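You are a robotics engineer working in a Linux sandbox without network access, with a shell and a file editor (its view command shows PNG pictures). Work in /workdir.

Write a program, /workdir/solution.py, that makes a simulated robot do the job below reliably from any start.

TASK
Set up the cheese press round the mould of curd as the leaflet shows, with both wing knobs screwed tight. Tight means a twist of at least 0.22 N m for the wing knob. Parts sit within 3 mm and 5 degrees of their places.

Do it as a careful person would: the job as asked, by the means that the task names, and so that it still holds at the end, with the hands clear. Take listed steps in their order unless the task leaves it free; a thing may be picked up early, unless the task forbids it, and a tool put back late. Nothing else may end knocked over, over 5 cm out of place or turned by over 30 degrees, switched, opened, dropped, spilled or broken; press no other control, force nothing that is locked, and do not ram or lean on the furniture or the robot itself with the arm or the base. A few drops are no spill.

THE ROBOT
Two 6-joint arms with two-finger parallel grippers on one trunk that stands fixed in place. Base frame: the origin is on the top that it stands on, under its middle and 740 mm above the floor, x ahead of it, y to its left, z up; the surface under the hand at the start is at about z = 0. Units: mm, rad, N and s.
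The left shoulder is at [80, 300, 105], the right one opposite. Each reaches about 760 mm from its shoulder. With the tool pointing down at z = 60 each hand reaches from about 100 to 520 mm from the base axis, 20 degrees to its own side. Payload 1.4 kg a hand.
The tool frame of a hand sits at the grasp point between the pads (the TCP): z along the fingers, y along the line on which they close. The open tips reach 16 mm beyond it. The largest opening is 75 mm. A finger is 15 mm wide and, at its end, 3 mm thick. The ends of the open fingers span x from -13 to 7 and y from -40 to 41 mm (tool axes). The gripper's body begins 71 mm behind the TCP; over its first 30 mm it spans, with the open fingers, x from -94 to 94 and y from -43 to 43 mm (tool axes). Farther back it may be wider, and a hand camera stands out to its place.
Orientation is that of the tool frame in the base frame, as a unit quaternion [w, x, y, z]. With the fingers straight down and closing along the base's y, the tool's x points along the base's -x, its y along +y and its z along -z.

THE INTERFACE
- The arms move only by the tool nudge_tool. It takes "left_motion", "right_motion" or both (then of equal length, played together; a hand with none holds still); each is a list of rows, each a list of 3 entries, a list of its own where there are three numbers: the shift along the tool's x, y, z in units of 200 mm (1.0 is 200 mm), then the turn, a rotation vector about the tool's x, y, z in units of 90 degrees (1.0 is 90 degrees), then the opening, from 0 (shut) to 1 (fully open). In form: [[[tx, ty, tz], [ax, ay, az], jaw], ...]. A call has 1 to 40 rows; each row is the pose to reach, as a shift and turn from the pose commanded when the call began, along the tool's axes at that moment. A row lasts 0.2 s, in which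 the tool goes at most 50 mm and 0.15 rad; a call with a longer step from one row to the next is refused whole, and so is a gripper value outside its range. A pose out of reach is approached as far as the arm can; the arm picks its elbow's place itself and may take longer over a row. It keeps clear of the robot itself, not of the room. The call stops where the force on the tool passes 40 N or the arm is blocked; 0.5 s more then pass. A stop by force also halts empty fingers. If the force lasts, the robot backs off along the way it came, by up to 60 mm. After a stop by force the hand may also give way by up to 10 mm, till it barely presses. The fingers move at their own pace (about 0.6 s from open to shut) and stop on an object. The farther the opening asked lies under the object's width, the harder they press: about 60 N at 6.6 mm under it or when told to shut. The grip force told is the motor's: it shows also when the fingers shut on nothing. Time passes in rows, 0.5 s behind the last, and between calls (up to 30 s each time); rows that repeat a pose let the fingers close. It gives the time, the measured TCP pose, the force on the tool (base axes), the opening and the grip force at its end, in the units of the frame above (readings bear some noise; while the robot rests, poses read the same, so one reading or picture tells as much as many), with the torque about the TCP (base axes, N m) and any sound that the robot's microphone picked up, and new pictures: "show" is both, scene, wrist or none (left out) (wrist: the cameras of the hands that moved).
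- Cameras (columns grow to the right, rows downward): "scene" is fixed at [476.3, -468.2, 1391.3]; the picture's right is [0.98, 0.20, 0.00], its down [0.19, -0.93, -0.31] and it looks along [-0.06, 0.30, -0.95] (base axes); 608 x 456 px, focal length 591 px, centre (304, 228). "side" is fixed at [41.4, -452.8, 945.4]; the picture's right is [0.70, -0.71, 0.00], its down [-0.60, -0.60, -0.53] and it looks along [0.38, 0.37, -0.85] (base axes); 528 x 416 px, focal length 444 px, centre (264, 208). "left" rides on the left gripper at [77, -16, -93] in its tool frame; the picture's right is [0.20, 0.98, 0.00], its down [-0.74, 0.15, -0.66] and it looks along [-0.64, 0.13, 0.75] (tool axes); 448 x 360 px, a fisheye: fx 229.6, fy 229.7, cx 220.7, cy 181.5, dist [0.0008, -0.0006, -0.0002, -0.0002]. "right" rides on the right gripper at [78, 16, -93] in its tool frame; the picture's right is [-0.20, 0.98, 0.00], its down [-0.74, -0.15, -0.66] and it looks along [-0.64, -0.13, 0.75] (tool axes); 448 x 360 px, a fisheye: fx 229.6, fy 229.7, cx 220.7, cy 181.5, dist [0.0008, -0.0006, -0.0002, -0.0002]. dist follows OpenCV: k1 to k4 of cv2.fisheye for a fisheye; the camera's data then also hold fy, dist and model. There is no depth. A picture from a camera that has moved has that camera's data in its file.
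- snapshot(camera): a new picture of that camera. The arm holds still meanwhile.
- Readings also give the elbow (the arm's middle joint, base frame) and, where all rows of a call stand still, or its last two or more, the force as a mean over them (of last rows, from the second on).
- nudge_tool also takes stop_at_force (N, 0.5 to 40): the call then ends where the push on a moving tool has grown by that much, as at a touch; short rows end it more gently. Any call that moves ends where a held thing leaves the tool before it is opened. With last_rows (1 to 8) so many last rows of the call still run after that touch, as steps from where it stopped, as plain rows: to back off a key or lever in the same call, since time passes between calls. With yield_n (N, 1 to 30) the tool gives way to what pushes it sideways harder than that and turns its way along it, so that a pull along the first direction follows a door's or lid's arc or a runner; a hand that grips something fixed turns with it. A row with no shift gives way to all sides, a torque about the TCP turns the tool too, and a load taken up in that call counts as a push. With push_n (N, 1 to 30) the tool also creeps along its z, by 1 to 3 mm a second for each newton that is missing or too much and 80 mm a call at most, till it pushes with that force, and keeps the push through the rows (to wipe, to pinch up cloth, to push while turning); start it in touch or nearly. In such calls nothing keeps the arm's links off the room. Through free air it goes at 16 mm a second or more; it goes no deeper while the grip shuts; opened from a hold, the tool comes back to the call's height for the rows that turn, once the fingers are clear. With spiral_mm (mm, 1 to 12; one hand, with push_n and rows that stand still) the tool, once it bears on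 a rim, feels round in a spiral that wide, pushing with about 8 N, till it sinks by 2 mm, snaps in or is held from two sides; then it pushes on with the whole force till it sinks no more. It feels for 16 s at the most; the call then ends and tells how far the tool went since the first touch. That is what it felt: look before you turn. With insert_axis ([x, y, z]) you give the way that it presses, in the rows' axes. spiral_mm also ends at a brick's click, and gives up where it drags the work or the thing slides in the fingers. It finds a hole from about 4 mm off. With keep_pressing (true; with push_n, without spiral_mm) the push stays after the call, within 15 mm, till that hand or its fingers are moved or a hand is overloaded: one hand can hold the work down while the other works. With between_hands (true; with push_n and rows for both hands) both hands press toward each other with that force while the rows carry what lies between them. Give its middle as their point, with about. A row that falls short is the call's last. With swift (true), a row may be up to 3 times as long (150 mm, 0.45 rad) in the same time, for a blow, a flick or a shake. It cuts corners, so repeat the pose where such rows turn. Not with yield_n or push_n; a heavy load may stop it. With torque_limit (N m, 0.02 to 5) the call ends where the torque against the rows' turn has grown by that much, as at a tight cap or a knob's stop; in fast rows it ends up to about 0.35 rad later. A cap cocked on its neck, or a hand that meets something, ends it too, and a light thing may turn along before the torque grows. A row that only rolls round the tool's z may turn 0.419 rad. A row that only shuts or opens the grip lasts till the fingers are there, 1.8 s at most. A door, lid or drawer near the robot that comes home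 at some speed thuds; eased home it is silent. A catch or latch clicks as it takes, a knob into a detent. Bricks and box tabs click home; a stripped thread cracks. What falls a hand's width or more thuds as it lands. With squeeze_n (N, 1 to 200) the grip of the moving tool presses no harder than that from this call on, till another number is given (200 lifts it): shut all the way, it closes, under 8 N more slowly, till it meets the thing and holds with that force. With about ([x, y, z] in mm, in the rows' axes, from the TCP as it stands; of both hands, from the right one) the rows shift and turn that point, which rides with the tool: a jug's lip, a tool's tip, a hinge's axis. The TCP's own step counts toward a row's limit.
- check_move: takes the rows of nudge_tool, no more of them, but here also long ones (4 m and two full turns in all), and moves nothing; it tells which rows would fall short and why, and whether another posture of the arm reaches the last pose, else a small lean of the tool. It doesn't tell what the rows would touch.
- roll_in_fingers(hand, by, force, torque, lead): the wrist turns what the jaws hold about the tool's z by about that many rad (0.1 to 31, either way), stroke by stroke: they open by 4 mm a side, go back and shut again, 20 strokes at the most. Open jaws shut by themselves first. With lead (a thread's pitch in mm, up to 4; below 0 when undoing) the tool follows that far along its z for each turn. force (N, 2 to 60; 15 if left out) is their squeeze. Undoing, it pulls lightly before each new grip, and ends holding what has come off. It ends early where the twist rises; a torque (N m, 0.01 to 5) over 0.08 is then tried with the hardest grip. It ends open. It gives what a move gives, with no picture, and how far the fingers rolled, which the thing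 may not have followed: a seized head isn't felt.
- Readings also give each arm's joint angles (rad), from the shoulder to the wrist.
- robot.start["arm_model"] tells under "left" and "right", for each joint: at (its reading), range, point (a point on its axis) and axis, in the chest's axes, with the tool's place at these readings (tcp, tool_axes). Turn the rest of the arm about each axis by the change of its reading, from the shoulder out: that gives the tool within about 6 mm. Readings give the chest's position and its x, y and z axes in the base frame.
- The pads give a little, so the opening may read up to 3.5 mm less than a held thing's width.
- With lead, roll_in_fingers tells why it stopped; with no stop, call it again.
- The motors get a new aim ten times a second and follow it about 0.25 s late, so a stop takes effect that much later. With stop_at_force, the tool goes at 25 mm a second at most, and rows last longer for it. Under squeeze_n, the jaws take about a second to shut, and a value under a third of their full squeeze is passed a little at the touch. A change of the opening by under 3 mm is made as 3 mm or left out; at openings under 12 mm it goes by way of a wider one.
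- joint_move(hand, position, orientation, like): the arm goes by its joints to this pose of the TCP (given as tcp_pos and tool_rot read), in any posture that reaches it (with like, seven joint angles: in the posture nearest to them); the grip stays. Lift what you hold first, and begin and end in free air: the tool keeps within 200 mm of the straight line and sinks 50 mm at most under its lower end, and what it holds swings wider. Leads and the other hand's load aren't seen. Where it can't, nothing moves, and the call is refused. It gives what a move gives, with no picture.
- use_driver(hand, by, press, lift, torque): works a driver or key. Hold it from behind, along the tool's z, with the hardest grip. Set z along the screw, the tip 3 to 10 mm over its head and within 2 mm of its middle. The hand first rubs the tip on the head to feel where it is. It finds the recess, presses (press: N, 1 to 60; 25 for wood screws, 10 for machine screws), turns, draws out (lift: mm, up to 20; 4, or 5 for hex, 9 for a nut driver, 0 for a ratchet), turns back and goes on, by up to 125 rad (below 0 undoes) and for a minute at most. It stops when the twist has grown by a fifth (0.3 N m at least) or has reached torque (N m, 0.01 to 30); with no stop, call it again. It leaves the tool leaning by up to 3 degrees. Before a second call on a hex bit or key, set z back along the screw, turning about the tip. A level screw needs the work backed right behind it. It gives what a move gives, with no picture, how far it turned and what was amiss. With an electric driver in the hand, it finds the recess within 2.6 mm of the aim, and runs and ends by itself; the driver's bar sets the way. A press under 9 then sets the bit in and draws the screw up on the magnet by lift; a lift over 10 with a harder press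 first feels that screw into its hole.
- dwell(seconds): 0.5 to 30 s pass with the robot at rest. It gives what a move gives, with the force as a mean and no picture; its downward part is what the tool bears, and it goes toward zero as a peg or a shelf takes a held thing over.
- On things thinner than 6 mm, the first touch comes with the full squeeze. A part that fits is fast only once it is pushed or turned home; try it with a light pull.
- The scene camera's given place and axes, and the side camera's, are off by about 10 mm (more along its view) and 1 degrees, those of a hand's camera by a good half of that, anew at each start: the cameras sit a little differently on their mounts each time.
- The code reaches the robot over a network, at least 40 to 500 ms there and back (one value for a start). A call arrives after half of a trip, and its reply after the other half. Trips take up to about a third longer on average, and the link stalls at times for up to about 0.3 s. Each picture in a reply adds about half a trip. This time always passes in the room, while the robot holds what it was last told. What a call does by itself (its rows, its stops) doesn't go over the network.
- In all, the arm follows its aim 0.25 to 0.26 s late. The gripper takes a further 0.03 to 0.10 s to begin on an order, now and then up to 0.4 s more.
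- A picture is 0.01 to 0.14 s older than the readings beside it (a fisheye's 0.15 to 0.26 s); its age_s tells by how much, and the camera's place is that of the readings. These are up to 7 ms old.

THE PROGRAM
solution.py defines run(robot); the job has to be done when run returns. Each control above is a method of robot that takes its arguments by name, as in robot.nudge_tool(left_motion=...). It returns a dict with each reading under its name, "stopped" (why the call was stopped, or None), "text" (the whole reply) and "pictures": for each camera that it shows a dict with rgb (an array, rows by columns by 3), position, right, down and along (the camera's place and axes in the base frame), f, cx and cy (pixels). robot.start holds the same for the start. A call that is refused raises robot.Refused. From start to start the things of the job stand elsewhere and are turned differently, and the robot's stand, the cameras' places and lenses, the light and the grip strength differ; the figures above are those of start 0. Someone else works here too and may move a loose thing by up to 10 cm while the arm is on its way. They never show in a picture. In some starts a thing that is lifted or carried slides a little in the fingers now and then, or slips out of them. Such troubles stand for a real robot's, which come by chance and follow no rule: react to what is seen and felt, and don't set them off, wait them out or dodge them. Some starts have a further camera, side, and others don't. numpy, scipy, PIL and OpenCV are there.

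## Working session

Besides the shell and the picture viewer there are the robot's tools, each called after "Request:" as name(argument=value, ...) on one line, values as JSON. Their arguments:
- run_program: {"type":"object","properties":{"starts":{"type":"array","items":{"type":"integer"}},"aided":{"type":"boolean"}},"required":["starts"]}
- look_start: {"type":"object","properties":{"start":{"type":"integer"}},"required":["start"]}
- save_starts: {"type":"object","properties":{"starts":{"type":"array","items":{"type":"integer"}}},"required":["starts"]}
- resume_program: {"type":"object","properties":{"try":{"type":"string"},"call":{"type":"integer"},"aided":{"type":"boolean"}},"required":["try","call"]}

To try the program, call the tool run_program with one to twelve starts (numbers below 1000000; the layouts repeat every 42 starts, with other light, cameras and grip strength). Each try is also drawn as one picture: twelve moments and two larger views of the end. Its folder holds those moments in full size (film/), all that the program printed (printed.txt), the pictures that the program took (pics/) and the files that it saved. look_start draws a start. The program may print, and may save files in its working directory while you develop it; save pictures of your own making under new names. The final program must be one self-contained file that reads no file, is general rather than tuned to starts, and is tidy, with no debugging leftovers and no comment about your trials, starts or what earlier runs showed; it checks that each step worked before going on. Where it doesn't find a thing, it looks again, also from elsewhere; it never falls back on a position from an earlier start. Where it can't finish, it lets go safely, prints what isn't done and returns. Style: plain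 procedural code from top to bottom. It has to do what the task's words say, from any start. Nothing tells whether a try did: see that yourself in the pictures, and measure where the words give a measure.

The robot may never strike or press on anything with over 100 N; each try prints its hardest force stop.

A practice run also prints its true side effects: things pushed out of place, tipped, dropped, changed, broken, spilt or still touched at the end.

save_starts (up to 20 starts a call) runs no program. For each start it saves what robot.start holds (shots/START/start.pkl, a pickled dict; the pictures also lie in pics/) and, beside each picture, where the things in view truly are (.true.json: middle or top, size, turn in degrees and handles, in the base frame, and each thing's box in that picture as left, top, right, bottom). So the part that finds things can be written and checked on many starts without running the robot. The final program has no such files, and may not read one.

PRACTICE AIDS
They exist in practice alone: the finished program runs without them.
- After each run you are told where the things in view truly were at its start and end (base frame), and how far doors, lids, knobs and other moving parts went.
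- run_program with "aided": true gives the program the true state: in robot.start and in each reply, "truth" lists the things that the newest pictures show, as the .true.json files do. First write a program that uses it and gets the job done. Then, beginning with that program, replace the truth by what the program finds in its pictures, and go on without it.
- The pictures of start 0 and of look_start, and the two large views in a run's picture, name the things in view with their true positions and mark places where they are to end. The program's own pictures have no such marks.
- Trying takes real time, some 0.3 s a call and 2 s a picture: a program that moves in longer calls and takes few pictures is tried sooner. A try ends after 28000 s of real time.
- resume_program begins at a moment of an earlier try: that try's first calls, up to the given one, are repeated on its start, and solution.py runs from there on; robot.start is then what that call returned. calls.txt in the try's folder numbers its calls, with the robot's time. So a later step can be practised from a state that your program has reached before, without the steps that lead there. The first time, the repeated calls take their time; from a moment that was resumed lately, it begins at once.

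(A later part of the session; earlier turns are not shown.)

```bash
cd /workdir && cat src/i_grasp.py src/e_hand.py
```

```text
# ---------------------------------------------------------------- grasps

WEIGHT = dict(dish=1.0, mould=3.0, follower=0.8, block=0.4, wooden_bar=0.9, metal_bar=1.6, spring=0.2, washer=0.0, knob=0.15, pin=0.1)
SPREAD = 18.0


def grasp(point, depth, tilt, width, turn=0, roll=0, cost=0.0):
    """The tool's pose on a part, with angles in degrees: the pads' middle line meets the point `depth` from the tips."""
    R = rz(turn * DEG) @ rx(roll * DEG) @ ry(-tilt * DEG) @ DOWN
    return Record(T=pose(R, np.array(point, float) - R @ [-0.42 * depth, 0, 16 - 0.9 * depth]), width=width,
                  cost=cost + 0.3 * (abs(tilt * DEG) - 0.3) ** 2, press=0.0)


def skim(x, tilt, width, cost):
    """A grasp of a thin part that lies flat: the fingers come down just clear of what it lies on, and are pressed on to that."""
    R = ry(-tilt * DEG) @ DOWN
    corner = np.array([x - 5.25 * (1 - tilt / 45), 0, 1.8])
    return Record(T=pose(R, corner - R @ [FINGER[0, 1], 0, FINGER[0, 0]]), width=width, cost=cost + 0.3 * (tilt * DEG) ** 2, press=3.0)


def bar_grasps(width, height, reach):
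    """Grasps of a bar by its edges, deep or shallow, and by its faces."""
    places, tilts = range(-60, 61, 12), [*range(-30, 30, 15), *range(28, 80, 6)]
    return ([grasp((x, 0, z), depth, t, width, cost=(x / reach) ** 2 + extra) for x in places for t in tilts
             for z, depth, extra in ((max(height - 5.5, 5), 7.5, 0), (height - 2.5, 6, 1))]
            + [grasp((x, side * (width / 2 - 9), height / 2), 10, t, height, 0, -90 * side, (x / 90) ** 2)
               for x in places for t in range(-30, 46, 15) for side in (1, -1)])


STEEP, SLANTED = (-15, 0, 10, 20, 28, 35, 42, 48), (0, 10, 20, 28, 35, 42, 46, 50, 54, 60, 66, 72, 80, 90, 105, 120)
GRASPS = dict(
    dish=[grasp(rz(a * DEG) @ (3 * np.tan((t - 20) * DEG), side * 58, 17), 5, t, 3, a) for t in STEEP for side in (1, -1)
          for a in range(0, 360, 15) if abs(wrap(a - 90 * (1 + side), 360)) > 40],
    mould=[grasp((8 * np.tan((t - 20) * DEG), side * 43, 63), 8, t, 4.5) for t in STEEP for side in (1, -1)],
    follower=[grasp((0, 0, z), 8, t, 42.5, cost=0.05 * (z - 28)) for t in STEEP + (54,) for z in (28, 32)],
    block=[grasp((0, 0, 16), 8, t, 56) for t in STEEP + (54,)],
    wooden_bar=bar_grasps(32, HEIGHT["wooden_bar"], 45)
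    + [grasp((x, 0, 9.1), 7, t, 36.8, 0, roll, 4 + (x / 60) ** 2) for x in range(-60, 61, 24) for t in range(-15, 61, 15) for roll in (29.6, -29.6)],
    metal_bar=bar_grasps(29, HEIGHT["metal_bar"], 35) + [skim(x, t, 29, 1.5 + (x / 30) ** 2) for x in range(-36, 37, 12) for t in range(0, 61, 10)],
    spring=[grasp((0, 0, z), depth, t, 21, cost=cost) for t in SLANTED for z, depth, cost in ((25, 9, 0), (25, 5, 0.25), (32, 4.5, 1.5))]
    + [grasp((0, 0, 19), 8, 17, 38, 0, 90, 0.5)],
    washer=[grasp((0, 0, 2.3), 5, t, 26.5) for t in SLANTED[:12]] + [skim(0, t, 26.5, 1.5) for t in SLANTED[:11]],
    knob=[grasp((0, 0, 17), depth, t, 48, 90, cost=0.08 * (8 - depth)) for t in SLANTED + (-60, -75, -90, -105, -120) for depth in (8, 4.5)]
    + [grasp((0, 0, 15), 4.5, t * side, 48, 90) for t in (135, 150, 165, 179) for side in (1, -1)]
    + [grasp((x, 0, 11.6), 6, t, 23, 0, roll, 1) for t in range(-15, 46, 15) for roll in (90, -90) for x in (-8, 8)],
    pin=[grasp((0, 0, 76), 7, t, 17) for t in SLANTED],
)
for dish_grasp in GRASPS["dish"]:
    sight_line = SPOUT.middle - apply(dish_grasp.T, np.array([77.0, 0, -93]))
    dish_grasp.cost += 1.5 * unit(sight_line)[0] ** 2 + 0.5 * (apply(inv(dish_grasp.T), SPOUT.middle)[0] < -25)
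SYMMETRY = dict(dish=turns(1), mould=turns(24), follower=turns(24), block=turns(24), wooden_bar=turns(2), metal_bar=turns(2),
                spring=np.concatenate([turns(24), shift(0, 0, HEIGHT["spring"]) @ pose(rx(np.pi)) @ turns(24)]), washer=turns(24),
                knob=turns(2), pin=turns(24))


def opening_for(width):
    return min(width + (SPREAD if width > 4 else 14), 75)


def holes_of(kind):
    return np.array([[-ROD_X, 0, 0], [ROD_X, 0, 0]]) if kind.endswith("bar") else np.zeros((1, 3))


def rod_feet(base):
    return apply(base, holes_of("bar"))


def lift_for(kind, where):
    """How far a part at that pose has to be lifted to come clear, be it of a rod that it is on."""
    holes = apply(where, holes_of(kind))
    on_rod = norm((holes[:, None] - rod_feet(world("base")))[..., :2]).min() < 7
    return max(40 if kind == "pin" else 30, on_rod * (ROD_TOP + 12 - holes[:, 2].min()))


def unrolled(kind, T):
    """The pose by which a part is taken: for a knob that has rolled on to a wing tip, the one with its wings level."""
    return T @ pose(rz(-np.arctan(T[2, 0] / T[2, 1]))) if kind == "knob" and abs(T[2, 1]) > 0.7 else T


def strain(hand, tools, widths, spread, ignore=(), extra=(), bold=0):
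    """A cost for each series of tool poses (shape n, k, 4, 4) by how near it comes to things and to the joints' ends.
    Each degree of boldness gives up 3 mm of the room that the balls keep round the hand."""
    qs = joints_for(hand, tools)
    room = joint_room(qs).min(1)
    within = (room > (0.0 if bold else 0.05)) & (tools[:, 0, 2, 3] > 5)
    tight = 0.1 / np.maximum(room, 0.03)
    cost = np.where(within, tight + 0.5 * tight ** 3 + 0.12 * ((qs[:, 0, 4] - np.pi / 2) ** 2 + qs[:, 0, 5] ** 2), np.inf)
    cost += np.maximum(60 - tools[:, 0, 0, 3], 0) / 20
    for T in arms[hand].mishaps:
        cost += 3 * np.exp(-(norm(tools[:, 0, :3, 3] - T[:3, 3]) / 60) ** 2 - ((tools[:, 0, :3, :3] - T[:3, :3]) ** 2).sum((1, 2)) / 0.25)
    for width in set(widths):
        good = np.flatnonzero(within & (widths == width))
        if len(good):
            balls = wary_balls(hand, opening_for(width) + spread)
            near = clearance(hand, qs[good].reshape(-1, 6), balls, ignore, extra, False, 12).reshape(len(good), -1).min(1)
            cost[good] += np.where(near > 1 - 3 * bold, 3 / np.maximum(near, 1) + 3 * np.maximum(1 - near, 0), np.inf)
    return cost


def pick_costs(hand, name, where, bold=0):
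    """For each grasp of a part that lies at `where`: the cost of taking it so, and the best of the part's symmetries."""
    kind = frames[name].kind
    grasps, symmetry = GRASPS[kind], SYMMETRY[kind]
    at = (unrolled(kind, where) @ symmetry[None] @ np.array([g.T for g in grasps])[:, None]).reshape(-1, 4, 4)
    widths = np.repeat([g.width for g in grasps], len(symmetry))
    costs = 6 * at[:, 2, 1] ** 2 * (kind in ROUND)
    good = (costs < 1) & (at[:, 2, 2] < 0.2) & (joint_room(joints_for(hand, shift(0, 0, lift_for(kind, where)) @ at)) > 0.04)
    if kind == "spring":
        good &= np.tile((where @ symmetry)[:, 2, 2] > -0.5, len(grasps))
    tools = np.stack([at[good] @ shift(0, 0, -back) for back in (0, 22, 60)], 1)
    costs[good] += strain(hand, tools, widths[good], 0, [name], [(kind, where)], bold)
    costs = np.where(good, costs, np.inf).reshape(len(grasps), -1)
    return costs.min(1), costs.argmin(1)


def place_costs(hand, name, seat, held_at, widths, bold=0):
    """For each tool pose on the part: the cost of putting the part in its seat so, the best way round, and the drop."""
    parts = np.array([seat_pose(seat, way) for way in seat.ways])
    at, widths = (parts[None] @ held_at[:, None]).reshape(-1, 4, 4), np.repeat(widths, len(parts))
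    rise = seat.entry() - seat.height()
    costs = strain(hand, np.stack([shift(0, 0, rise + up) @ at for up in (0, 20)], 1), widths, -10, [name], bold=bold)
    costs += np.tile(seat.way_costs, len(held_at))
    drops, lowest = np.zeros(len(at)), np.full(len(at), np.inf)
    for drop in seat.drops:
        todo = np.flatnonzero(np.isfinite(costs) & (lowest > 0.8 + 0.05 * drop))
        low = shift(0, 0, drop) @ at[todo]
        tools = np.stack([low, shift(0, 0, (rise - drop) / 2) @ low, low @ shift(0, 0, -20), low @ shift(0, 0, -45)], 1)
        cost = strain(hand, tools, widths[todo], -6, [name], bold=bold) + 0.05 * drop
        better = todo[cost < lowest[todo]]
        lowest[better], drops[better] = cost[cost < lowest[todo]], drop
    costs, drops = (costs + lowest).reshape(len(held_at), -1) / 2, drops.reshape(len(held_at), -1)
    return costs.min(1), costs.argmin(1), drops[np.arange(len(held_at)), costs.argmin(1)]


def free_spots(name):
    """Places on the top, the handiest first, where a part could be set down clear of everything."""
    grid = np.array([(x, y, 5.0) for x in range(170, 480, 25) for y in range(-450, 451, 25)])
    room = np.min([solid_distance(solid, grid) for solid in FIXTURES], 0)
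    for other in set(things()) - {name}:
        for solid in MODELS[frames[other].kind].solids:
            room = np.minimum(room, np.min([solid_distance(solid, apply(inv(world(other)), grid + UP * z)) for z in (0, 12)], 0))
    room -= MODELS[frames[name].kind].radius
    cost = np.where(room > 20, norm(grid[:, :2] - (250, 0)) / 300 - np.minimum(room, 90) / 60, np.inf)
    spots = []
    while np.isfinite(cost.min()) and len(spots) < 7:
        spots.append(grid[cost.argmin(), :2])
        cost[norm(grid[:, :2] - spots[-1]) < 90] = np.inf
    return spots


def stopovers(name):
    """Batches of poses in which a part may be set down to be taken anew, high on the press or on the top."""
    kind = frames[name].kind
    support = STOPOVER_SUPPORT.get(kind)

    def on_press(places):
        top = pose(rz(heading(world("base")[:3, 0])), apply(world(support), MODELS[support].middle * [1, 1, 2]))
        return [top @ pose(rz(angle * DEG), (x, 0, 0)) for angle, x in places if (ROD_X - abs(x)) * np.sin(angle * DEG) > 36]

    if support:
        yield on_press([(90, 0)] if kind == "spring" else [(angle, 0) for angle in (25, 40, 55, 125, 140, 155)])
    for count, spot in enumerate(free_spots(name)):
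        if count == 3 and kind.endswith("bar"):
            yield on_press(itertools.product(range(32, 150, 13), (0, -35, 35) if kind == "metal_bar" else (0,)))
        yield [shift(*spot, 0) @ turn @ rest for rest in RESTING[kind] for turn in turns(1 if kind in ROUND and rest[2, 2] > 0.9 else 8)
               if kind != "pin" or rest[2, 2] < 0.9]


def plan_grasp(name):
    """Chooses the hand and the grasp that take a part where it is."""
    kind, plans = kind_of(name), []
    for hand in SIDE:
        costs, symmetries = pick_costs(hand, name, world(name), 2)
        k = (costs + [g.cost for g in GRASPS[kind]]).argmin()
        plans.append(Record(hand=hand, grasp=GRASPS[kind][k], symmetry=SYMMETRY[kind][symmetries[k]], cost=costs[k]))
    return min(plans, key=lambda plan: plan.cost)


def plan_transfer(name, seat, bold=0):
    """Chooses the hand and the grasp that take a part to its seat, or else to a spot from where other grasps will."""
    kind, hands = frames[name].kind, list(SIDE)
    grasps = GRASPS[kind]
    own, widths, tools = np.array([g.cost for g in grasps]), np.array([g.width for g in grasps]), np.array([g.T for g in grasps])
    seating = np.concatenate([place_costs(hand, name, seat, tools, widths, bold)[0] + own for hand in hands])
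    stops, costs, symmetries = [], [], []
    for count, batch in enumerate(itertools.chain([[world(name)]], stopovers(name))):
        for where in batch:
            found = [pick_costs(hand, name, where, bold) for hand in hands]
            stops.append(where)
            costs.append(np.concatenate([cost for cost, _ in found]))
            symmetries.append(np.concatenate([symmetry for _, symmetry in found]))
        table = np.array(costs)
        onward = np.tile(seating, (len(stops) + 1, 1))
        for _ in range(4):
            to_go = (table + onward.min(0)).min(1)
            onward[1:] = 0.5 * table + np.tile(own, 2) + 2 + to_go[:, None]
            onward[1] = np.inf
        stop, choice = divmod((table[0] + onward).argmin(), len(seating))
        cost = table[0, choice] + onward[stop, choice]
        if cost < 4.5 + 2 * min(count, 1) + 0.7 * count or np.isinf(table[0].min()):
            break
    if cost > 25 and not bold or np.isinf(cost) and bold < 3:
        return plan_transfer(name, seat, bold + 1)
    return Record(hand=hands[choice // len(grasps)], grasp=grasps[choice % len(grasps)], symmetry=SYMMETRY[kind][symmetries[0][choice]],
                  cost=cost, pick_cost=table[0].min(),
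                  spot=stops[stop - 1] @ SYMMETRY[kind][symmetries[stop - 1][choice]] if stop else None)


def plan_shove(name):
    """Chooses a hand, its pose with shut fingers behind a part, and a push that takes the part to where it can be gripped,
    or at least toward the open."""
    kind, where, plans = kind_of(name), world(name), []
    rim, middle = thing_balls(kind, where), middle_of(name)
    others = [(FIXTURES, np.eye(4))] + [(MODELS[frames[other].kind].solids, world(other)) for other in things() if other != name]
    tips = np.array([grasp((0, 0, 0), 1, tilt, 0, turn, roll).T for tilt in (-20, 0, 20, 35, 48) for turn in range(0, 360, 30) for roll in (0, -20, 20)])
    shut, floor = np.zeros(len(tips)), world("base")[2, 3] + PLATE_TOP if foot_height(name) > 25 and kind in LEVELS else 0
    for way, side in np.swapaxes(turns(16)[:, :3, :2], 1, 2) if foot_height(name) < floor + 4 else ():
        room = least_distances(rim[:, :3] + way * np.array([0, 25, 50, 80])[:, None, None], rim[:, 3], others, 30)
        if room[:3].min() < min(room[0], 5) - 2:
            continue
        beyond = min(18 if room[3] > room[0] + 10 else np.inf, *(pick_costs(hand, name, shift(*50 * way) @ where)[0].min() for hand in SIDE))
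        for aside, hand in itertools.product((0, -8, 8), SIDE) if np.isfinite(beyond) else ():
            lane = rim[np.abs((rim[:, :3] - middle) @ side - aside) < 14]
            start = shift(*(middle + aside * side + way * (((lane[:, :3] - middle) @ way - lane[:, 3]).min() - 11))[:2], floor + 5)
            tools = np.stack([shift(*step) @ start @ tips for step in (0 * UP, 40 * UP, 30 * way, 60 * way, 60 * way + 40 * UP)], 1)
            costs = strain(hand, tools[:, :2], shut, -14, bold=2) + strain(hand, tools[:, 2:], shut, -14, [name], bold=2)
            costs += 2 * np.abs(tools[:, 0, :3, 0] @ way) + 0.3 * abs(aside)
            plans.append(Record(hand=hand, tool=tools[costs.argmin(), 0], way=way, cost=costs.min() + beyond))
    return min(plans, key=lambda plan: plan.cost, default=Record(cost=np.inf))


# ---------------------------------------------------------------- the hands in the filter
# An arm's errors are six joint offsets, a shift of its foot, and a small twist of the tool that changes with posture.

CAMERA_MOUNT = {"left": pose(rot([-0.5991, -0.4877, 1.304]), (77.5, -16.0, -93.5)),
                "right": pose(rot([-0.5151, -0.6324, 1.6898]), (77.5, 16.0, -93.5))}
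POSTURE_SIGMAS = np.r_[[2.0] * 3, [0.4 * DEG] * 3]
ARM_SIGMAS = np.r_[[1.6 * DEG] * 6, 6, 6, 5, POSTURE_SIGMAS]
arms = {}


def add_hand(hand, q, gap):
    arms[hand] = Record(q=q, command=q, errors=np.zeros(15), gain=None, bias=np.zeros(6), jaw=1.0, held=None, weight=0.0, mishaps=[])
    frames[hand] = Record(kind="palm", parent=None, T=None, block=new_block(ARM_SIGMAS), arm=arms[hand])
    locate_hand(hand)
    put(hand + " camera", world(hand) @ CAMERA_MOUNT[hand], (5, 5, 0.5 * DEG, 0.5 * DEG), hand)
    for name in fingers(hand):
        frames[name] = Record(kind="finger_" + name[-1], parent=hand, T=None, block=np.zeros(0, int), arm=None)
    set_gap(hand, gap)


def fingers(hand):
    return [hand + " finger a", hand + " finger b"]


def set_gap(hand, gap):
    arms[hand].gap = gap
    for name, side in zip(fingers(hand), (1, -1)):
        frames[name].T = shift(0, side * (gap / 2 if gap > 0.4 else -1.15), 0)


def posture_twist(hand):
    return pose(rot(arms[hand].errors[12:]), arms[hand].errors[9:12])


def true_pose(hand, q):
    """Where the tool really is at these joint readings."""
    errors = arms[hand].errors
    return shift(*errors[6:9]) @ fk(hand, q + errors[:6]) @ posture_twist(hand)


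def joints_for(hand, T):
    """The joint readings at which the tool really is at T."""
    errors = arms[hand].errors
    return ik(hand, shift(*-errors[6:9]) @ T @ inv(posture_twist(hand))) - errors[:6]


def locate_hand(hand):
    arm = arms[hand]
    frames[hand].T = true_pose(hand, arm.q)
    arm.gain = np.hstack([arm_jacobian(hand, arm.q + arm.errors[:6]), np.eye(6)[:, :3] @ frames[hand].T[:3, :3].T, np.eye(6)])


def lose_posture(hand, times=1.5):
    """Allows for the tool being less well placed than was thought."""
    block = frames[hand].block[9:]
    belief.cov[block, block] += (times * POSTURE_SIGMAS) ** 2


def hand_moved(hand, q):
    """Takes a new joint reading; what was known of the posture's twist fades with the way gone."""
    arm, block = arms[hand], frames[hand].block[9:]
    way = norm(q - arm.q)
    keep = np.exp(-way / 1.2 - 0.02 * min(way / (2 * DEG), 1))
    belief.cov[block, :] *= keep
    belief.cov[:, block] *= keep
    belief.cov[block, block] += (1 - keep ** 2) * POSTURE_SIGMAS ** 2
    arm.q, arm.errors = q, arm.errors * np.r_[np.ones(9), np.full(6, keep)]
    locate_hand(hand)


# ---------------------------------------------------------------- the arms as balls, and how far they are from things

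def finger_balls():
    balls = []
    for z in (14.6, 11, 7, 2, -4, -11, -19, -28, -38, -50):
        front, back, inner, outer = (np.interp(-z, -FINGER[:, 0], FINGER[:, k]) for k in range(1, 5))
        r = (outer - inner) / 2
        balls += [(x, inner + r, z, r) for x in np.linspace(front - r, back + r, int((front - back - 2 * r) / max(3.5, 1.2 * r)) + 2)]
    return np.array(balls)


FINGER_BALLS = finger_balls()
BODY_BALLS = np.array([(x, y, -73, 15) for x in np.linspace(-85, -7, 6) for y in np.linspace(-34, 34, 5)]
                      + [(-44, 0, z, 34) for z in (-108, -135)] + [(-78, y, -95, 22) for y in (-10, 10)])
CAMERA_BALLS = np.array([(84, -18, -104, 22)] + [(-10 + 80 * t, -16 * t, -120 + 12 * t, 10) for t in np.linspace(0, 1, 8)])
LINK_BALLS = np.array([  # the link, the share of the way along it, the offset to its outer side, the radius
    (0, 0.1, 0, 45), (0, 0.4, 0, 42), (0, 0.7, 0, 42), (1, 0, 0, 50), (1, 0.08, 48, 46), (1, 0.26, 43, 43), (1, 0.43, 33, 42), (1, 0.6, 23, 42),
    (1, 0.78, 13, 44), (2, 0, 0, 48), (2, 0.4, 40, 42), (2, 1, 64, 40), (2, 0.5, 0, 44), (2, 1, 0, 42)])
FIXTURES = model(tube(56, 0, 90), tube(44, 80, 1200, x=-25), box((770, 1200), (-2000, 2000), (0, 2000)),
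                 *[piece for y in (-300, 300) for piece in (box((20, 100), (y - 118, y + 118), (0, 48)), tube(74, 0, 135, x=60, y=y))]).solids


def hand_balls(hand, gap):
    """Rows of centre and radius in the tool frame."""
    opened = FINGER_BALLS + [0, gap / 2, 0, 0]
    return np.vstack([opened, opened * [1, -1, 1, 1], BODY_BALLS, CAMERA_BALLS * [1, SIDE[hand], 1, 1]])


def wary_balls(hand, gap):
    """The hand's balls, swollen the more the farther they are from the fingertips."""
    balls = hand_balls(hand, gap)
    balls[:, 3] += np.clip(-0.05 * balls[:, 2], 0, 4)
    return balls


def link_balls(hand, q):
    """Centres and radii of the balls that cover an arm's links."""
    errors, k = arms[hand].errors, LINK_BALLS[:, 0].astype(int)
    joints = np.stack(arm_points(hand, q + errors[:6])[:4], -2)
    along = np.diff(joints, axis=-2)
    outer = unit(np.cross(along, np.cross(along[..., :1, :], along[..., 1:2, :])))
    return (joints[..., k, :] + LINK_BALLS[:, 1:2] * along[..., k, :] + LINK_BALLS[:, 2:3] * outer[..., k, :] + errors[6:9]), LINK_BALLS[:, 3]


def thing_balls(kind, T):
    edges = MODELS[kind].edges
    edges = edges[::max(3, len(edges) // 120)]
    return np.column_stack([apply(T, edges[:, :3]), np.abs(edges[:, 6]) * (np.abs(edges[:, 6]) < 5)])


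def carried_balls(hand, gap=None):
    held = arms[hand].held
    balls = hand_balls(hand, arms[hand].gap if gap is None else gap)
    return balls if held is None else np.vstack([balls, thing_balls(frames[held].kind, frames[held].T)])


def hidden_by_links(eye, ray, length, hands):
    covered = np.zeros(len(ray), bool)
    for hand in set(hands) & set(arms):
        centres, radii = link_balls(hand, arms[hand].q)
        centres, radii = np.vstack([centres, apply(world(hand), CAMERA_BALLS[:, :3] * [1, SIDE[hand], 1])]) - eye, np.r_[radii, CAMERA_BALLS[:, 3] - 2]
        if norm(centres[len(LINK_BALLS)]) < 40:
            centres, radii = centres[:-14], radii[:-14]
        along = np.clip(ray @ centres.T, 0, length[:, None])
        covered |= (norm(centres - ray[:, None] * along[..., None]) < radii).any(1)
    return covered


def things():
    """The names of the things that are known and are not in a hand."""
    return [name for name, frame in frames.items() if frame.kind and not set(chain(name)) & set(SIDE)]


def least_distances(points, radii, obstacles, limit):
    """For each row of balls the least distance, up to a limit, from obstacles given as solids and their pose."""
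    least = np.full(len(points), float(limit))
    rows, radii = np.repeat(np.arange(len(points)), len(radii)), np.tile(radii, len(points))
    points = points.reshape(-1, 3).astype(np.float32)
    x, y, z = points.T.copy()
    z -= radii
    for solids, where in obstacles:
        corners = apply(where, np.vstack([solid.corners for solid in solids]))
        low, high = corners.min(0) - limit, corners.max(0) + limit
        near = np.flatnonzero(z < high[2])
        near = near[(x[near] + radii[near] > low[0]) & (x[near] - radii[near] < high[0])]
        near = near[(y[near] + radii[near] > low[1]) & (y[near] - radii[near] < high[1])]
        if len(near):
            local = apply(inv(where), points[near])
            np.minimum.at(least, rows[near], np.min([solid_distance(solid, local) for solid in solids], 0) - radii[near])
    return least


def carry(T, balls):
    return balls[:, :3] @ np.swapaxes(T[..., :3, :3], -1, -2) + T[..., None, :3, 3]


def clearance(hand, qs, balls, ignore=(), extra=(), other_arm=True, limit=40.0):
    """For rows of joint readings: the least distance of the arm, and of these balls in its tool frame, from everything.
    The robot keeps clear of its own body by its readings, so that is judged both by them and by the true pose."""
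    T = true_pose(hand, qs)
    links, link_radii = link_balls(hand, qs)
    points, radii = np.concatenate([carry(T, balls), links[:, 3:]], 1), np.r_[balls[:, 3], link_radii[3:]]
    fixtures = [([solid], np.eye(4)) for solid in FIXTURES]
    loose = [(frames[name].kind, world(name)) for name in things() if name not in ignore] + list(extra)
    least = least_distances(points, radii, fixtures + [(MODELS[kind].solids, where) for kind, where in loose], limit)
    least = np.minimum(least, (points[..., 2] - radii).min(1))
    near = T[:, 0, 3] < 290
    least[near] = np.minimum(least[near], least_distances(carry(fk(hand, qs[near]), balls), balls[:, 3] - 3, fixtures, limit))
    mine, my_radii = coarse_balls(hand, T, links, link_radii)
    least = np.minimum(least, (norm(mine[:, len(link_radii) - 1:, None] - links[:, None, :3]) - my_radii[len(link_radii) - 1:, None] - 45).min((1, 2)) + 15)
    if other_arm:
        other = OTHER[hand]
        theirs, their_radii = coarse_balls(other, world(other), *link_balls(other, arms[other].q))
        least = np.minimum(least, (norm(mine[:, :, None] - theirs) - my_radii[:, None] - their_radii).min((1, 2)) - 10)
    return least


def coarse_balls(hand, T, links, link_radii):
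    balls = np.array([(-44, 0, -120, 45), (-44, 0, -65, 78), (-8, 0, -12, 48), (84, -18 * SIDE[hand], -104, 25), (35, -8 * SIDE[hand], -112, 25)], float)
    if arms[hand].held:
        shape, where = MODELS[frames[arms[hand].held].kind], frames[arms[hand].held].T
        spread_along = [(x, 28) for x in range(-95, 96, 38)] if shape.radius > 100 else [(0, shape.radius)]
        balls = np.vstack([balls, [(*apply(where, shape.middle + [x, 0, 0]), radius) for x, radius in spread_along]])
    return np.concatenate([links, carry(T, balls)], -2), np.r_[link_radii, balls[:, 3]]
```

```bash
cd /workdir && cat src/h_look.py
```

```text
# ---------------------------------------------------------------- looking

SEEN = 0.3


def take_view(camera):
    picture = link.robot.snapshot(camera=camera)["pictures"][camera]
    if camera + " camera" not in frames:
        left, _, right = np.linalg.svd(np.array([picture["right"], picture["down"], picture["along"]]).T)
        put(camera + " camera", pose(left @ right, picture["position"]), (12, 20, 1.2 * DEG, 1.2 * DEG))
    view = make_view(camera + " camera", picture)
    view.witness = (camera, link.reply["clock"]) if camera in SIDE else camera
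    view.picture = picture  #D
    return view


def doubt(name):
    """The standard error of a thing's own place."""
    block = frames[name].block
    return np.sqrt(belief.cov[block[:3], block[:3]].max())


def shaken(name, mm):
    """Allows for a thing having shifted by about that much on what it stands on."""
    shape = MODELS[frames[name].kind]
    upright = abs(world(name)[2, 2]) > 0.9
    loosen(name, mm, 0.1 * mm, 0.0, 0.0 if frames[name].kind in ROUND and upright else min(mm / shape.radius, 0.2))


def rest_at(name, T, mm, parent=None, height=0.3, lean=0.2 * DEG):
    """Takes a thing to stand at the pose T, give or take so many mm."""
    put(name, T, (0, height, lean, 0), parent, kind_of(name))
    shaken(name, mm)


def slid(name, mm):
    """Allows for a held thing having slid between the pads, mostly up or down, and swivelled."""
    frame = frames[name]
    swivel = min(mm * 1.2 * DEG, 8 * DEG)
    back = inv(frame.T)
    shifts = back[:3, :3] @ np.column_stack([np.diag([0.3, 0.2, 0.3]), world(frame.parent)[2, :3] * [1, 0, 1]]) * mm
    turn = np.vstack([np.cross(back[:3, 3], back[:3, :3].T).T, back[:3, :3]])
    ways = np.hstack([np.vstack([shifts, np.zeros((3, 4))]), turn * [0.4 * swivel, swivel, 0.4 * swivel]])
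    if frame.kind in ROUND:
        ways[5] = 0
    belief.cov[np.ix_(frame.block, frame.block)] += ways @ ways.T


def shown(view, name):
    """Whether enough of a thing is in the view to judge it."""
    shape = MODELS[frames[name].kind]
    size = shape.radius * view.f / norm(middle_of(name) - world(view.camera)[:3, 3])
    return size > 5 and len(outline(view, name).points) > max(12, 1.0 * min(size, 60))


def match_among(view, name, guesses):
    """Fits a thing from the likeliest of several poses, of which the first is favoured, and keeps the best fit."""
    frame, rated = frames[name], []
    for k, T in enumerate(guesses):
        frame.T = inv(world(frame.parent)) @ T
        edges = outline(view, name, 1.5)
        if len(edges.points) >= 6:
            pixels, normals, _, weights = linearise(edges)
            rated.append((map_scores(view, pixels, normals, weights) + (k == 0), k))
    frame.T = inv(world(frame.parent)) @ guesses[0]
    before, best = remember(), (0.0, remember())
    for _, k in sorted(rated, reverse=True)[:5]:
        frame.T = inv(world(frame.parent)) @ guesses[k]
        best = max(best, (match(view, [name]) + 0.04 * (k == 0), remember()), key=lambda item: item[0])
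        restore(before)
    restore(best[1])


def match_together(view, names):
    """Fits a view to these things, leaving out those that don't agree with it, and returns the others."""
    before = remember()
    match(view, names)
    good = [name for name in names if agreement(outline(view, name)) >= SEEN]
    if len(good) < len(names):
        restore(before)
        match(view, good)
    return good


def line_up(view, camera, names):
    """Fits a view to the things in it; if many don't agree, tries again, allowing for a larger error of the camera."""
    before = remember()
    good = match_together(view, names)
    if len(good) < 0.7 * len(names):
        first = remember()
        restore(before)
        if camera in SIDE:
            lose_posture(camera, 5)
        else:
            loosen(view.camera, 8, 12, 0.8 * DEG, 0.8 * DEG)
        again = match_together(view, names)
        note("  lined up anew", len(good), len(again), "of", len(names))  #D
        if len(again) > max(len(good), 1) or ("base" in again and "base" not in good):
            return again
        restore(first)
    return good


def look(camera, *wanted, guesses=None):
    """Takes a picture and corrects the filter by it. Returns how well each thing that should show agrees with it.
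    `guesses` are poses that the first wanted thing may have, the likeliest first."""
    view = link.view = take_view(camera)
    unsure = wanted[0] if guesses is not None else None
    if unsure:
        guesses = inv(world(frames[unsure].parent)) @ guesses
    eye = world(view.camera)[:3, 3]
    for name in things():
        shaken(name, 0.1)
    if camera in SIDE and arms[camera].gap > 30 and not arms[camera].held and doubt(view.camera) > 0.35:
        match(view, fingers(camera), SEEN)
    held = [arm.held for arm in arms.values() if arm.held]
    if camera in SIDE and arms[camera].held:
        match(view, [arms[camera].held], SEEN)
    around = sorted(things(), key=lambda name: norm(middle_of(name) - eye) - 2 * MODELS[frames[name].kind].radius)
    around = [name for name in around if name != "leaflet" and shown(view, name)]
    around = [name for k, name in enumerate(around) if k < 9 or name in wanted]
    around = [name for name in around if name != unsure]
    known = line_up(view, camera, [name for name in around if doubt(name) < 1.6] or around)
    for name in around:
        if name not in known or doubt(name) > 1:
            match(view, [name], SEEN + 0.05)
    if unsure:
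        match_among(view, unsure, world(frames[unsure].parent) @ guesses)
        around.append(unsure)
    for hand in SIDE:
        if hand != camera and norm(world(hand)[:3, 3] - eye) < 420:
            part = arms[hand].held
            plain = part and kind_of(part) != "knob" and len(outline(view, part).points) > 35
            match(view, fingers(hand) + ([part] if plain else []), SEEN)
    found = {name: agreement(outline(view, name)) for name in around + [name for name in held if shown(view, name)]}
    trace_view(view, found, wanted)  #D
    return found


def sight(hand, name):
    """Looks at a thing where it should be; a part that isn't seen well there may be perched askew."""
    seen = look(hand, name).get(name, 0)
    if seen < 0.45 and name != "base" and not frames[name].parent:
        corners, middle = apply(world(name), MODELS[kind_of(name)].corners), middle_of(name)
        leans = [pose(rot(axis * angle * DEG), middle) @ shift(*-middle) for angle in (0, 10, 20, 30) for axis in turns(8 if angle else 1)[:, :3, 0]]
        loosen(name, 2, 1.5, 3 * DEG, 0)
        guesses = [shift(0, 0, corners[:, 2].min() - apply(lean, corners)[:, 2].min()) @ lean for lean in leans]
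        seen = look(hand, name, guesses=guesses @ world(name))[name]
    if seen < SEEN:
        raise Setback(f"the {name} isn't where it was")


def see_held(hand, mm):
    """Looks how a part sits in the fingers, where it may have slid by some mm; one that isn't seen well may have swivelled far."""
    name = arms[hand].held
    slid(name, mm)
    if look(hand, name).get(name, 1) < 0.45:
        slid(name, 3)
        swivels = [pose(ry(angle * DEG), (0, 0, 10)) @ shift(0, 0, -10) for angle in sorted(range(-42, 43, 7), key=abs)]
        look(hand, name, guesses=world(hand) @ swivels @ frames[name].T)


def see_from_above(name):
    """Fits a held bar to the scene camera's picture, which shows best how it has swivelled in the fingers."""
    look("scene")
    slid(name, 1.5)
    if shown(link.view, name):
        match(link.view, [name], 1.5 * SEEN)
    note("from above", round(agreement(outline(link.view, name)), 2), shown(link.view, name))  #D


PARKED = {hand: pose(rz(65 * DEG * side), arm_foot(hand)) @ pose(ry(-27 * DEG) @ DOWN, (250, 0, 250)) for hand, side in SIDE.items()}


def park(hand):
    if way_length(world(hand), PARKED[hand]) > 40:
        travel(hand, PARKED[hand])


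def room_beside(hand, qs, other_poses):
    """The clearance of these joint readings, with the other tool where it is and at each of the given poses."""
    other, balls = arms[OTHER[hand]], carried_balls(hand, 75)
    room, now = clearance(hand, qs, balls, limit=60), other.q
    for T in other_poses:
        other.q = joints_for(OTHER[hand], T)
        locate_hand(OTHER[hand])
        room = np.minimum(room, clearance(hand, qs, balls[:1], things(), limit=60))
    other.q = now
    locate_hand(OTHER[hand])
    return room


def viewpoints(hand, points, distance, steepness, across=None, other_poses=()):
    """Tool poses from which the hand's camera sees the points, the best first: near to the given distance and
    steepness, and if possible square to the direction `across`."""
    random, n, target = np.random.default_rng(2), 4000, np.mean(points, 0)
    bearing = heading(target - arm_foot(hand)) + random.uniform(-1.7, 1.7, n)
    steep, far = np.clip(steepness + random.normal(size=n) * 0.3, 0.1, 1.5), distance * np.exp(random.uniform(-0.1, 0.8, n))
    ray = np.column_stack([np.cos(bearing) * np.cos(steep), np.sin(bearing) * np.cos(steep), -np.sin(steep)])
    angles = np.column_stack([bearing + np.pi / 2, np.pi / 2 + steep, random.normal(size=n) * 0.6, -random.uniform(15, 27, n) * DEG])
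    R = Rotation.from_euler("ZXZ", angles[:, :3]).as_matrix() @ Rotation.from_euler("x", angles[:, 3:]).as_matrix()
    T = np.tile(np.eye(4), (n, 1, 1))
    T[:, :3, :3], T[:, :3, 3] = R, target - ray * far[:, None]
    T = T @ inv(frames[hand + " camera"].T)
    qs = joints_for(hand, T)
    cost = 2 * np.log(far / distance) + (steep - steepness) ** 2 + 0.15 * angles[:, 2] ** 2
    if across is not None:
        cost += 2.5 * (np.cos(bearing - heading(across))) ** 2
    order = np.argsort(cost)
    reachable, best = order[((joint_room(qs) > 0.12) & (T[:, 2, 3] > 70) & (np.abs(T[:, 2, 1]) < 0.85))[order]], []
    for first in range(0, len(reachable), 150):
        batch = reachable[first:first + 150]
        best += list(batch[room_beside(hand, qs[batch], other_poses) > 32][:40])
        if len(best) > 12:
            break
    own = [hand] + fingers(hand)
    for k in best:
        cost[k] += 4 * hidden(target - ray[k] * far[k], np.array(points), own, [OTHER[hand]]).mean()
    return [T[k] for k in sorted(best, key=lambda k: cost[k])]


def go_and_see(hand, points, distance, steepness, across=None, other_poses=()):
    """Takes the hand to where its camera sees the points; tells whether there is such a place."""
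    for T in viewpoints(hand, points, distance, steepness, across, other_poses)[:3]:
        try:
            travel(hand, T, 75)
            return True
        except Setback:
            continue
    return False


def go_to_see(points, distance, steepness, across=None):
    """Takes the handier hand to where its camera sees the points and returns it, or None if neither gets there."""
    for hand in sorted(SIDE, key=lambda hand: norm(np.mean(points, 0) - arm_foot(hand))):
        park(OTHER[hand])
        if go_and_see(hand, points, distance, steepness, across):
            return hand
    return None


# ---------------------------------------------------------------- searching

PATROL = np.array([(x, y, 0.0) for x in (380, 200, 560) for y in (0, 250, -250, 480, -480)])


def find_leaflet(view):
    """Fits the leaflet by itself, as its few long edges could mislead the filter, and keeps the best fit of all views.
    It is also sought by its foot alone, as a picture may cut off the rest."""
    def encloses_nothing():
        middles = [middle_of(name) for name in things() if len(frames[name].witnesses) > 1 and name != "leaflet"] + [-UP]
        return solid_distance(MODELS["leaflet"].solids[0], apply(inv(world("leaflet")), np.array(middles))).min() > -3

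    fits = [(link.leaflet_fit * encloses_nothing(), world("leaflet"), frames["leaflet"].parent)]
    for _, _, T in sightings(view, "leaflet")[:6] + sightings(view, "leaflet", 130)[:5]:
        rating = try_pose(view, "leaflet", T) * (0.5 + 0.5 * colour_fit(view, "leaflet")[1]) * encloses_nothing()
        fits.append((rating, world("leaflet"), None if view.fisheye else view.camera))
    link.leaflet_fit, T, parent = max(fits, key=lambda fit: fit[0])
    put("leaflet", T, (0, 0, 0, 0), parent, "leaflet" if link.leaflet_fit > 0.15 else None)


def find_rest(view):
    """Seeks the bars' rest, which they mostly hide, to either side under the metal bar."""
    bar, fits = world("metal_bar"), []
    for side in (-33, 33):
        put("rest", pose(rz(heading(bar[:3, 0])), (*bar[:2, 3], 0)) @ shift(0, side, 0), (2, 0.3, 0, 1 * DEG), None, "rest")
        before = remember()
        fits.append((match(view, ["rest"]), world("rest")))
        restore(before)
    fit, T = max(fits, key=lambda item: item[0])
    note("rest", [round(f, 2) for f, _ in fits])  #D
    if fit > 0.45:
        rest_at("rest", T, 3)
    else:
        forget("rest")


def turn_board():
    """The board looks much the same from both ends; the sides on which the pin and the washers stand tell which is which."""
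    places = {name: apply(inv(world("board")), middle_of(name)) for name in things() if kind_of(name) in ("pin", "washer")}
    if sum(y if name == "pin" else -y for name, (x, y, _) in places.items() if abs(x) < 90 and abs(y) < 45) < -15:
        block, both = frames["board"].block, np.kron(np.eye(2), rz(np.pi))
        frames["board"].T = frames["board"].T @ pose(rz(np.pi))
        belief.cov[:, block] = belief.cov[:, block] @ both
        belief.cov[block, :] = both.T @ belief.cov[block, :]


def search(camera, names):
    """Checks these things against a new picture, forgets those that it belies, and seeks those that are missing."""
    seen = look(camera, *names)
    for name in set(names) & set(seen):
        colour, in_sight = colour_fit(link.view, name)
        ray, witnesses = apply(inv(world(link.view.camera)), middle_of(name)), frames[name].witnesses
        fair = in_sight > 0.7 and (camera not in SIDE or (norm(ray) < 400 and angle_between(ray, UP) < 40 * DEG))
        if in_sight > 0.4 and seen[name] * colour > 0.9 * LIKELY.get(kind_of(name), 0.45):
            witnesses.add(link.view.witness)
        elif fair and seen[name] * colour < (0.28 if len(witnesses) < 2 else 0.12):
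            note("  forgot", name, round(seen[name], 2), round(colour, 2), round(in_sight, 2))  #D
            forget(name)
    discover(link.view, [name for name in names if name not in things() and name != "leaflet"])
    if "leaflet" in names:
        find_leaflet(link.view)
    if "board" in names and "board" in things():
        turn_board()
    if "metal_bar" in names and "metal_bar" in things() and "rest" not in things() and shown(link.view, "metal_bar"):
        find_rest(link.view)
    note("search", camera, "unsure", [n for n in names if len(frames[n].witnesses) == 1], "missing", [n for n in names if n not in things()]); trace_view(link.view, {}, ())  #D


def find(names):
    """Seeks things with every camera, then from close by, till each has been seen from two places."""
    for camera in link.cameras + list(SIDE):
        search(camera, names)
    for hand in SIDE:
        park(hand)
    for camera in link.cameras:
        search(camera, names)
    visited = []
    for _ in range(len(names) + len(PATROL) + 3):
        known = things()
        places = [middle_of(name) for name in names if name in known and len(frames[name].witnesses) < 2 and name != "leaflet"]
        places += [middle_of(part) for stand, part in (("rest", "metal_bar"), ("board", "washer 1")) if part in names and part in known and stand not in known]
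        if set(names) - set(known) - {"board"}:
            places += list(PATROL)
        places = [place for place in places if all(norm(place - other) > 50 for other in visited)]
        if not places:
            break
        visited.append(places[0])
        hand = go_to_see(places[:1], 250, 1.2)
        if hand:
            search(hand, names)


def find_press():
    """Looks from above whether the press still stands where it did, and follows it if it doesn't."""
    for camera in link.cameras:
        shaken("base", 3)
        if look(camera, "base").get("base", 1) < SEEN:
            loosen("base", 40, 0, 0, 8 * DEG)
            match(link.view, [name for name in things() if "base" in chain(name)], SEEN)


def aim_spout(view, reach, slant=0.55):
    """Turns the dish by up to so many degrees, till its spout fits a view. Tells whether the view shows that well enough."""
    sides = SPOUT.edges[(SPOUT.edges[:, 1] < -62) & (np.abs(SPOUT.edges[:, 4]) > 0.9)]
    angles = np.arange(-reach, reach, 0.2) * DEG
    T = inv(world(view.camera)) @ world("dish") @ np.array([pose(rz(angle)) for angle in angles])
    pixels = project(view, carry(T, sides))
    normals = (project(view, carry(T, sides[:, :3] + sides[:, 3:6])) - pixels)[..., ::-1] * [1, -1]
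    spots = project(view, carry(T, np.array([(x, y, 17.7) for y in (-68, -71, -74, -86) for x in (-6, -2, 2, 6)])))
    colour = cv2.remap(colour_map(view, "dish"), spots.astype(np.float32), None, cv2.INTER_LINEAR)
    colour = colour @ np.repeat([1, 1, 1, -2.5 if reach > 30 else -1], 4) / 12
    values = maximum_filter1d(map_values(view, pixels, normals), 5, axis=0)
    scores = np.sqrt(np.prod([np.maximum(values[:, sides[:, 0] * side > 0].mean(1), 0) for side in (-1, 1)], 0))
    best = (scores * (0.3 + colour)).argmax()
    weights = np.maximum(scores - 0.8 * scores[best], 0) * (np.abs(angles - angles[best]) < 3 * DEG) + 1e-9
    askance = abs(unit(apply(T[best], SPOUT.middle)) @ T[best, :3, 0])
    view.spout = (scores[best], askance, weights @ angles / weights.sum() / DEG, colour[best]); note("spout", np.array(view.spout))  #D
    if scores[best] < 0.47 or colour[best] < 0.25 or askance > slant:
        return False
    frames["dish"].T = frames["dish"].T @ pose(rz(weights @ angles / weights.sum()))
    return True


def see_spout():
    """Looks down on the dish from close by, to learn which way its spout points; best of all, along the spout."""
    placed = frames["dish"].parent
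    for steepness, slant in ((1.4, 0.55), (1.1, 0.55), (1.5, 0.7), (0.9, 0.9)):
        rim = apply(world("dish"), turns(8)[:, :3, 0] * 70 + 20 * UP)
        hand = go_to_see(rim, 260 - 50 * steepness, steepness, world("dish")[:3, 0] if placed else None)
        if hand:
            shaken("dish", 1)
            sight(hand, "dish")
            if (placed and aim_spout(link.view, 20, slant)) or aim_spout(link.view, 180, slant):
                return
    raise Setback("the dish's spout isn't seen")
```

```bash
cd /workdir && W=260 ./lg 054_start90 '= fit follower' | head -90
```

```text
[125 ===== fit follower checkpoint 125 cpu 39 wall 371 MB 321
[125 plan follower right cost 6.67 tilt 10 [-4.84 0. 40.08] [[ 0. 0. 1.]
 -75. 0.]]
[128 lined up anew 4 6 of 6
[128 look 48 right 7 {'follower': 0.66}
[129 SHORT clock: 250.5
left_tcp_pos: 536.1, 257]
left_tool_rot: -0.561, 0.788, 0.145]
left_contact_force: 0.1, -1.6]
left_torque: -0.01, -0.03]
left_finger_gap:
left_grip_force:
left_joint [-1.215, -0.25, 0, 1.531, 1.349, 1.576, 0.019]
left_elbow: 258.1, 361]
right_tcp_pos: -178.7, 78.5]
right_tool_rot: -0.496, 0.867, 0.008]
right_contact_force: 0.6, 1.8]
right_torque: -0.03, -0.03]
right_finger_gap:
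right_grip_force:
right_joint [1.564, -0.501, 0, 2.372, 1.213, 1.641, 0.524]
right_elbow: -
[129 SETBACK the right arm fell short 
[130 look 49 scene 9 {'base': 0.62, 'pin': 0.07}
[131 look 50 side 9 {'base': 0.61, 'knob 1': 0.22}
[132 look 51 scene 10 {'pin': 0.08, 'follower': 0.74}
[132 search scene unsure [] missing []
[133 look 53 side 9 {'follower': 0.77, 'knob 1': 0.19}
[133 search side unsure ['follower'] missing []
[134 look 55 left 1 {}
[134 search left unsure ['follower'] missing []
[135 look 57 right 7 {'follower': 0.64}
[135 search right unsure [] missing []
[137 look 59 scene 10 {'pin': 0.1, 'follower': 0.64}
[137 search scene unsure [] missing []
[138 look 61 side 9 {'follower': 0.7}
[138 search side unsure [] missing []
[138 plan follower right cost 9.35 tilt 20 [-6.17 0. 39.12] [[ 0. 0. 1.]
 -75. 0.]]
[140 lined up anew 2 8 of 8
[140 look 63 right 9 {'follower': 0.67}
[141 LAG [-7.95 -1.12 4.74 -4.9 -2.37 -8.1 ] clock: 269.7 left_tcp_pos: [147.1, 536.3, 258.9] left_tool_rot: [0.209, -0.562, 0.787, 0.146] left_contact_force: [0.4, 0.1, -1.6] left_torque: [0.04, -0.02, 0.02] left_finger_gap: 16.1 left_grip_force: 0.1 left_joi
[141 SHORT clock: 269.7
left_tcp_pos: 536.3, 258.9]
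left_tool_rot: -0.562, 0.787, 0.146]
left_contact_force: 0.1, -1.6]
left_torque: -0.02, 0.02]
left_finger_gap:
left_grip_force:
left_joint [-1.216, -0.25, 0, 1.525, 1.349, 1.576, 0.019]
left_elbow: 257, 361]
right_tcp_pos: -182.5, 79.3]
right_tool_rot: -0.495, 0.858, 0.059]
right_contact_force: 1.3, 0.2]
right_torque: -0.03, 0]
right_finger_gap:
right_grip_force:
right_joint [1.747, -0.689, 0, 2.44, 1.19, 1.766, 0.681]
right_elbow: -446.1,
[141 SETBACK the right arm fell short 
[142 look 64 scene 9 {'base': 0.63, 'pin': 0.08}
[143 look 65 side 9 {'base': 0.63, 'knob 1': 0.12}
[144 look 66 scene 10 {'pin': 0.1, 'follower': 0.66}
[144 search scene unsure ['follower'] missing []
[145 look 68 side 9 {'follower': 0.76, 'knob 1': 0.13}
[145 search side unsure [] missing []
[146 look 70 left 1 {}
[146 search left unsure [] missing []
[147 look 72 right 9 {'follower': 0.67}
[147 search right unsure [] missing []
[149 look 74 scene 10 {'pin': 0.08, 'follower': 0.65}
[149 search scene unsure [] missing []
[150 look 76 side 9 {'follower': 0.7}
[150 search side unsure [] missing []
[150 shove follower left 9.1 8.9 [-0.92 -0.38 0. ] [[ -0.17 -0.3 -0.94]
 78.01 -123.78 19.19]]
[153 look 78 left 3 {'follower': 0.6}
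[156 SHORT clock: 298.4
left_tcp_pos: -155.9, 25.2]
left_tool_rot: 0.212, 0.96, -0.182]
left_contact_force: 3.1, -0.4]
left_torque: 0, -0.08]
left_finger_gap:
left_grip_force:
left_joint [1.501, 0.541, 0, 1.595, 0.668, 1.41, 1.096]
left_elbow: 145, 331]
left out of reach, approached as far as the arm can: row 10 (row 10: the arm would meet the robot's body; short by 5 mm and 0 rad)
right_tcp_pos: -554.2, 225.6]
right_tool_rot: 0.533, 0.828, -0.088]
right_contact_force: 1.8, -0.7]
```

```bash
cd /workdir && grep -n "out of reach" runs/*/printed.txt | cut -c1-260 | head -50; ls runs/054_start90 | head; cat lg; cat src/a_math.py | sed -n 60,172p
```

```text
calls.txt
ck
dbg
film
film.png
log.txt
moves.pkl
pics
printed.txt
solution.py
#!/bin/bash
# lg RUN [from-pattern] : compact log
sed -n "/${2:-.}/,\$p" runs/$1/log.txt | cut -d' ' -f1,3- | tr -s ' ' | sed 's/\.0\b//g' | cut -c1-${W:-170}

def turns(count):
    """So many even turns round the z axis."""
    return np.array([pose(rz(2 * np.pi * k / count)) for k in range(count)])


def inv(T):
    return pose(T[:3, :3].T, -T[:3, :3].T @ T[:3, 3])


def apply(T, points):
    return points @ T[:3, :3].T + T[:3, 3]


def norm(vectors):
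    return np.sqrt((np.asarray(vectors) ** 2).sum(-1))


def unit(vectors):
    vectors = np.asarray(vectors, float)
    return vectors / np.maximum(norm(vectors), 1e-9)[..., None]


def wrap(angle, period=2 * np.pi):
    return (angle + period / 2) % period - period / 2


def heading(vector):
    return np.arctan2(vector[1], vector[0])


def angle_between(a, b):
    return np.arccos(np.clip(unit(a) @ unit(b), -1, 1))


def turn_onto(a, b):
    """The smallest rotation that takes direction a to direction b."""
    return rot(unit(np.cross(a, b)) * angle_between(a, b))


def blend(A, B, t):
    return pose(A[:3, :3] @ rot(t * rotvec(A[:3, :3].T @ B[:3, :3])), A[:3, 3] + t * (B[:3, 3] - A[:3, 3]))


# ---------------------------------------------------------------- arm kinematics

SIDE = {"left": 1.0, "right": -1.0}
OTHER = {"left": "right", "right": "left"}
JOINT_LOW = np.array([-2.583, -1.535, 0.035, -1.535, 0.035, -2.059])
JOINT_HIGH = np.array([3.019, 2.059, 3.054, 1.535, 3.106, 2.059])
UPPER_ARM, FOREARM, FOREARM_BEND, WRIST = 264.0, np.hypot(245.0, 60.0), np.arctan2(60.0, 245.0), 74.0
WRIST_TO_TCP = np.array([44.0, 0.0, 166.4])
DOWN = np.diag([-1.0, 1.0, -1.0])


def arm_foot(hand):
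    return np.array([60.0, 300.0 * SIDE[hand], 0.0])


def arm_points(hand, q):
    """Shoulder, elbow, first and second wrist joint, and the tool pose, for joint angles of shape (..., 6)."""
    s, q = SIDE[hand], np.moveaxis(np.asarray(q, float), -1, 0)[..., None]
    out = np.cos(q[0]) * [1, 0, 0] - s * np.sin(q[0]) * [0, 1, 0]
    side = np.cross(UP, out)
    pitch, lean, roll = q[1] + q[2] + q[3], s * (q[4] - np.pi / 2), s * q[5]
    along = [out * np.sin(a) + UP * np.cos(a) for a in (q[1], q[1] + q[2] - FOREARM_BEND, pitch)]
    shoulder = arm_foot(hand) + 20 * out + 105 * UP
    elbow = shoulder + UPPER_ARM * along[0]
    knuckle = elbow + FOREARM * along[1]
    wrist = knuckle + WRIST * along[2]
    z = along[2] * np.cos(lean) + side * np.sin(lean)
    x0 = np.cross(side, along[2])
    x = x0 * np.cos(roll) - np.cross(z, x0) * np.sin(roll)
    T = np.zeros(z.shape[:-1] + (4, 4))
    T[..., :3, :3] = np.stack([x, np.cross(z, x), z], -1)
    T[..., :3, 3], T[..., 3, 3] = wrist + T[..., :3, :3] @ WRIST_TO_TCP, 1
    return shoulder, elbow, knuckle, wrist, T


def fk(hand, q):
    return arm_points(hand, q)[-1]


def ik(hand, T):
    """Joint angles for tool poses of shape (..., 4, 4); NaN where the arm is too short."""
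    s, R = SIDE[hand], T[..., :3, :3]
    w = T[..., :3, 3] - R @ WRIST_TO_TCP - arm_foot(hand) - 105 * UP
    yaw = np.arctan2(w[..., 1], w[..., 0])
    c, n = np.cos(yaw)[..., None], np.sin(yaw)[..., None]
    out, side, up = c * R[..., 0, :] + n * R[..., 1, :], c * R[..., 1, :] - n * R[..., 0, :], R[..., 2, :]
    lean = np.arcsin(np.clip(side[..., 2], -1, 1))
    pitch = np.pi - np.arctan2(out[..., 2], -up[..., 2])
    roll = np.arctan2(-side[..., 0], side[..., 1])
    r = np.hypot(w[..., 0], w[..., 1]) - 20 - WRIST * np.sin(pitch)
    z = w[..., 2] - WRIST * np.cos(pitch)
    with np.errstate(invalid="ignore"):
        bend = np.arccos((r * r + z * z - UPPER_ARM ** 2 - FOREARM ** 2) / (2 * UPPER_ARM * FOREARM))
    q1 = np.arctan2(r, z) - np.arctan2(FOREARM * np.sin(bend), UPPER_ARM + FOREARM * np.cos(bend))
    q2 = bend + FOREARM_BEND
    return np.stack([-s * yaw, q1, q2, pitch - q1 - q2, np.pi / 2 + s * lean, s * roll], -1)


def joint_room(q):
    """How far the nearest joint is from its end; an elbow that is nearly straight or nearly shut counts as an end."""
    elbow = np.minimum(0.5 * (q[..., 2] - FOREARM_BEND - 0.45), 2.72 - q[..., 2])
    room = np.minimum(np.minimum(q - JOINT_LOW, JOINT_HIGH - q).min(-1), elbow)
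    return np.nan_to_num(room, nan=-1.0)


def arm_jacobian(hand, q):
    """Shift and turn of the tool, in its own axes, for each joint."""
    steps = inv(fk(hand, q)) @ fk(hand, q + 1e-4 * np.eye(6))
    return np.vstack([steps[:, :3, 3].T, steps[:, 2, 1], steps[:, 0, 2], steps[:, 1, 0]]) / 1e-4
```

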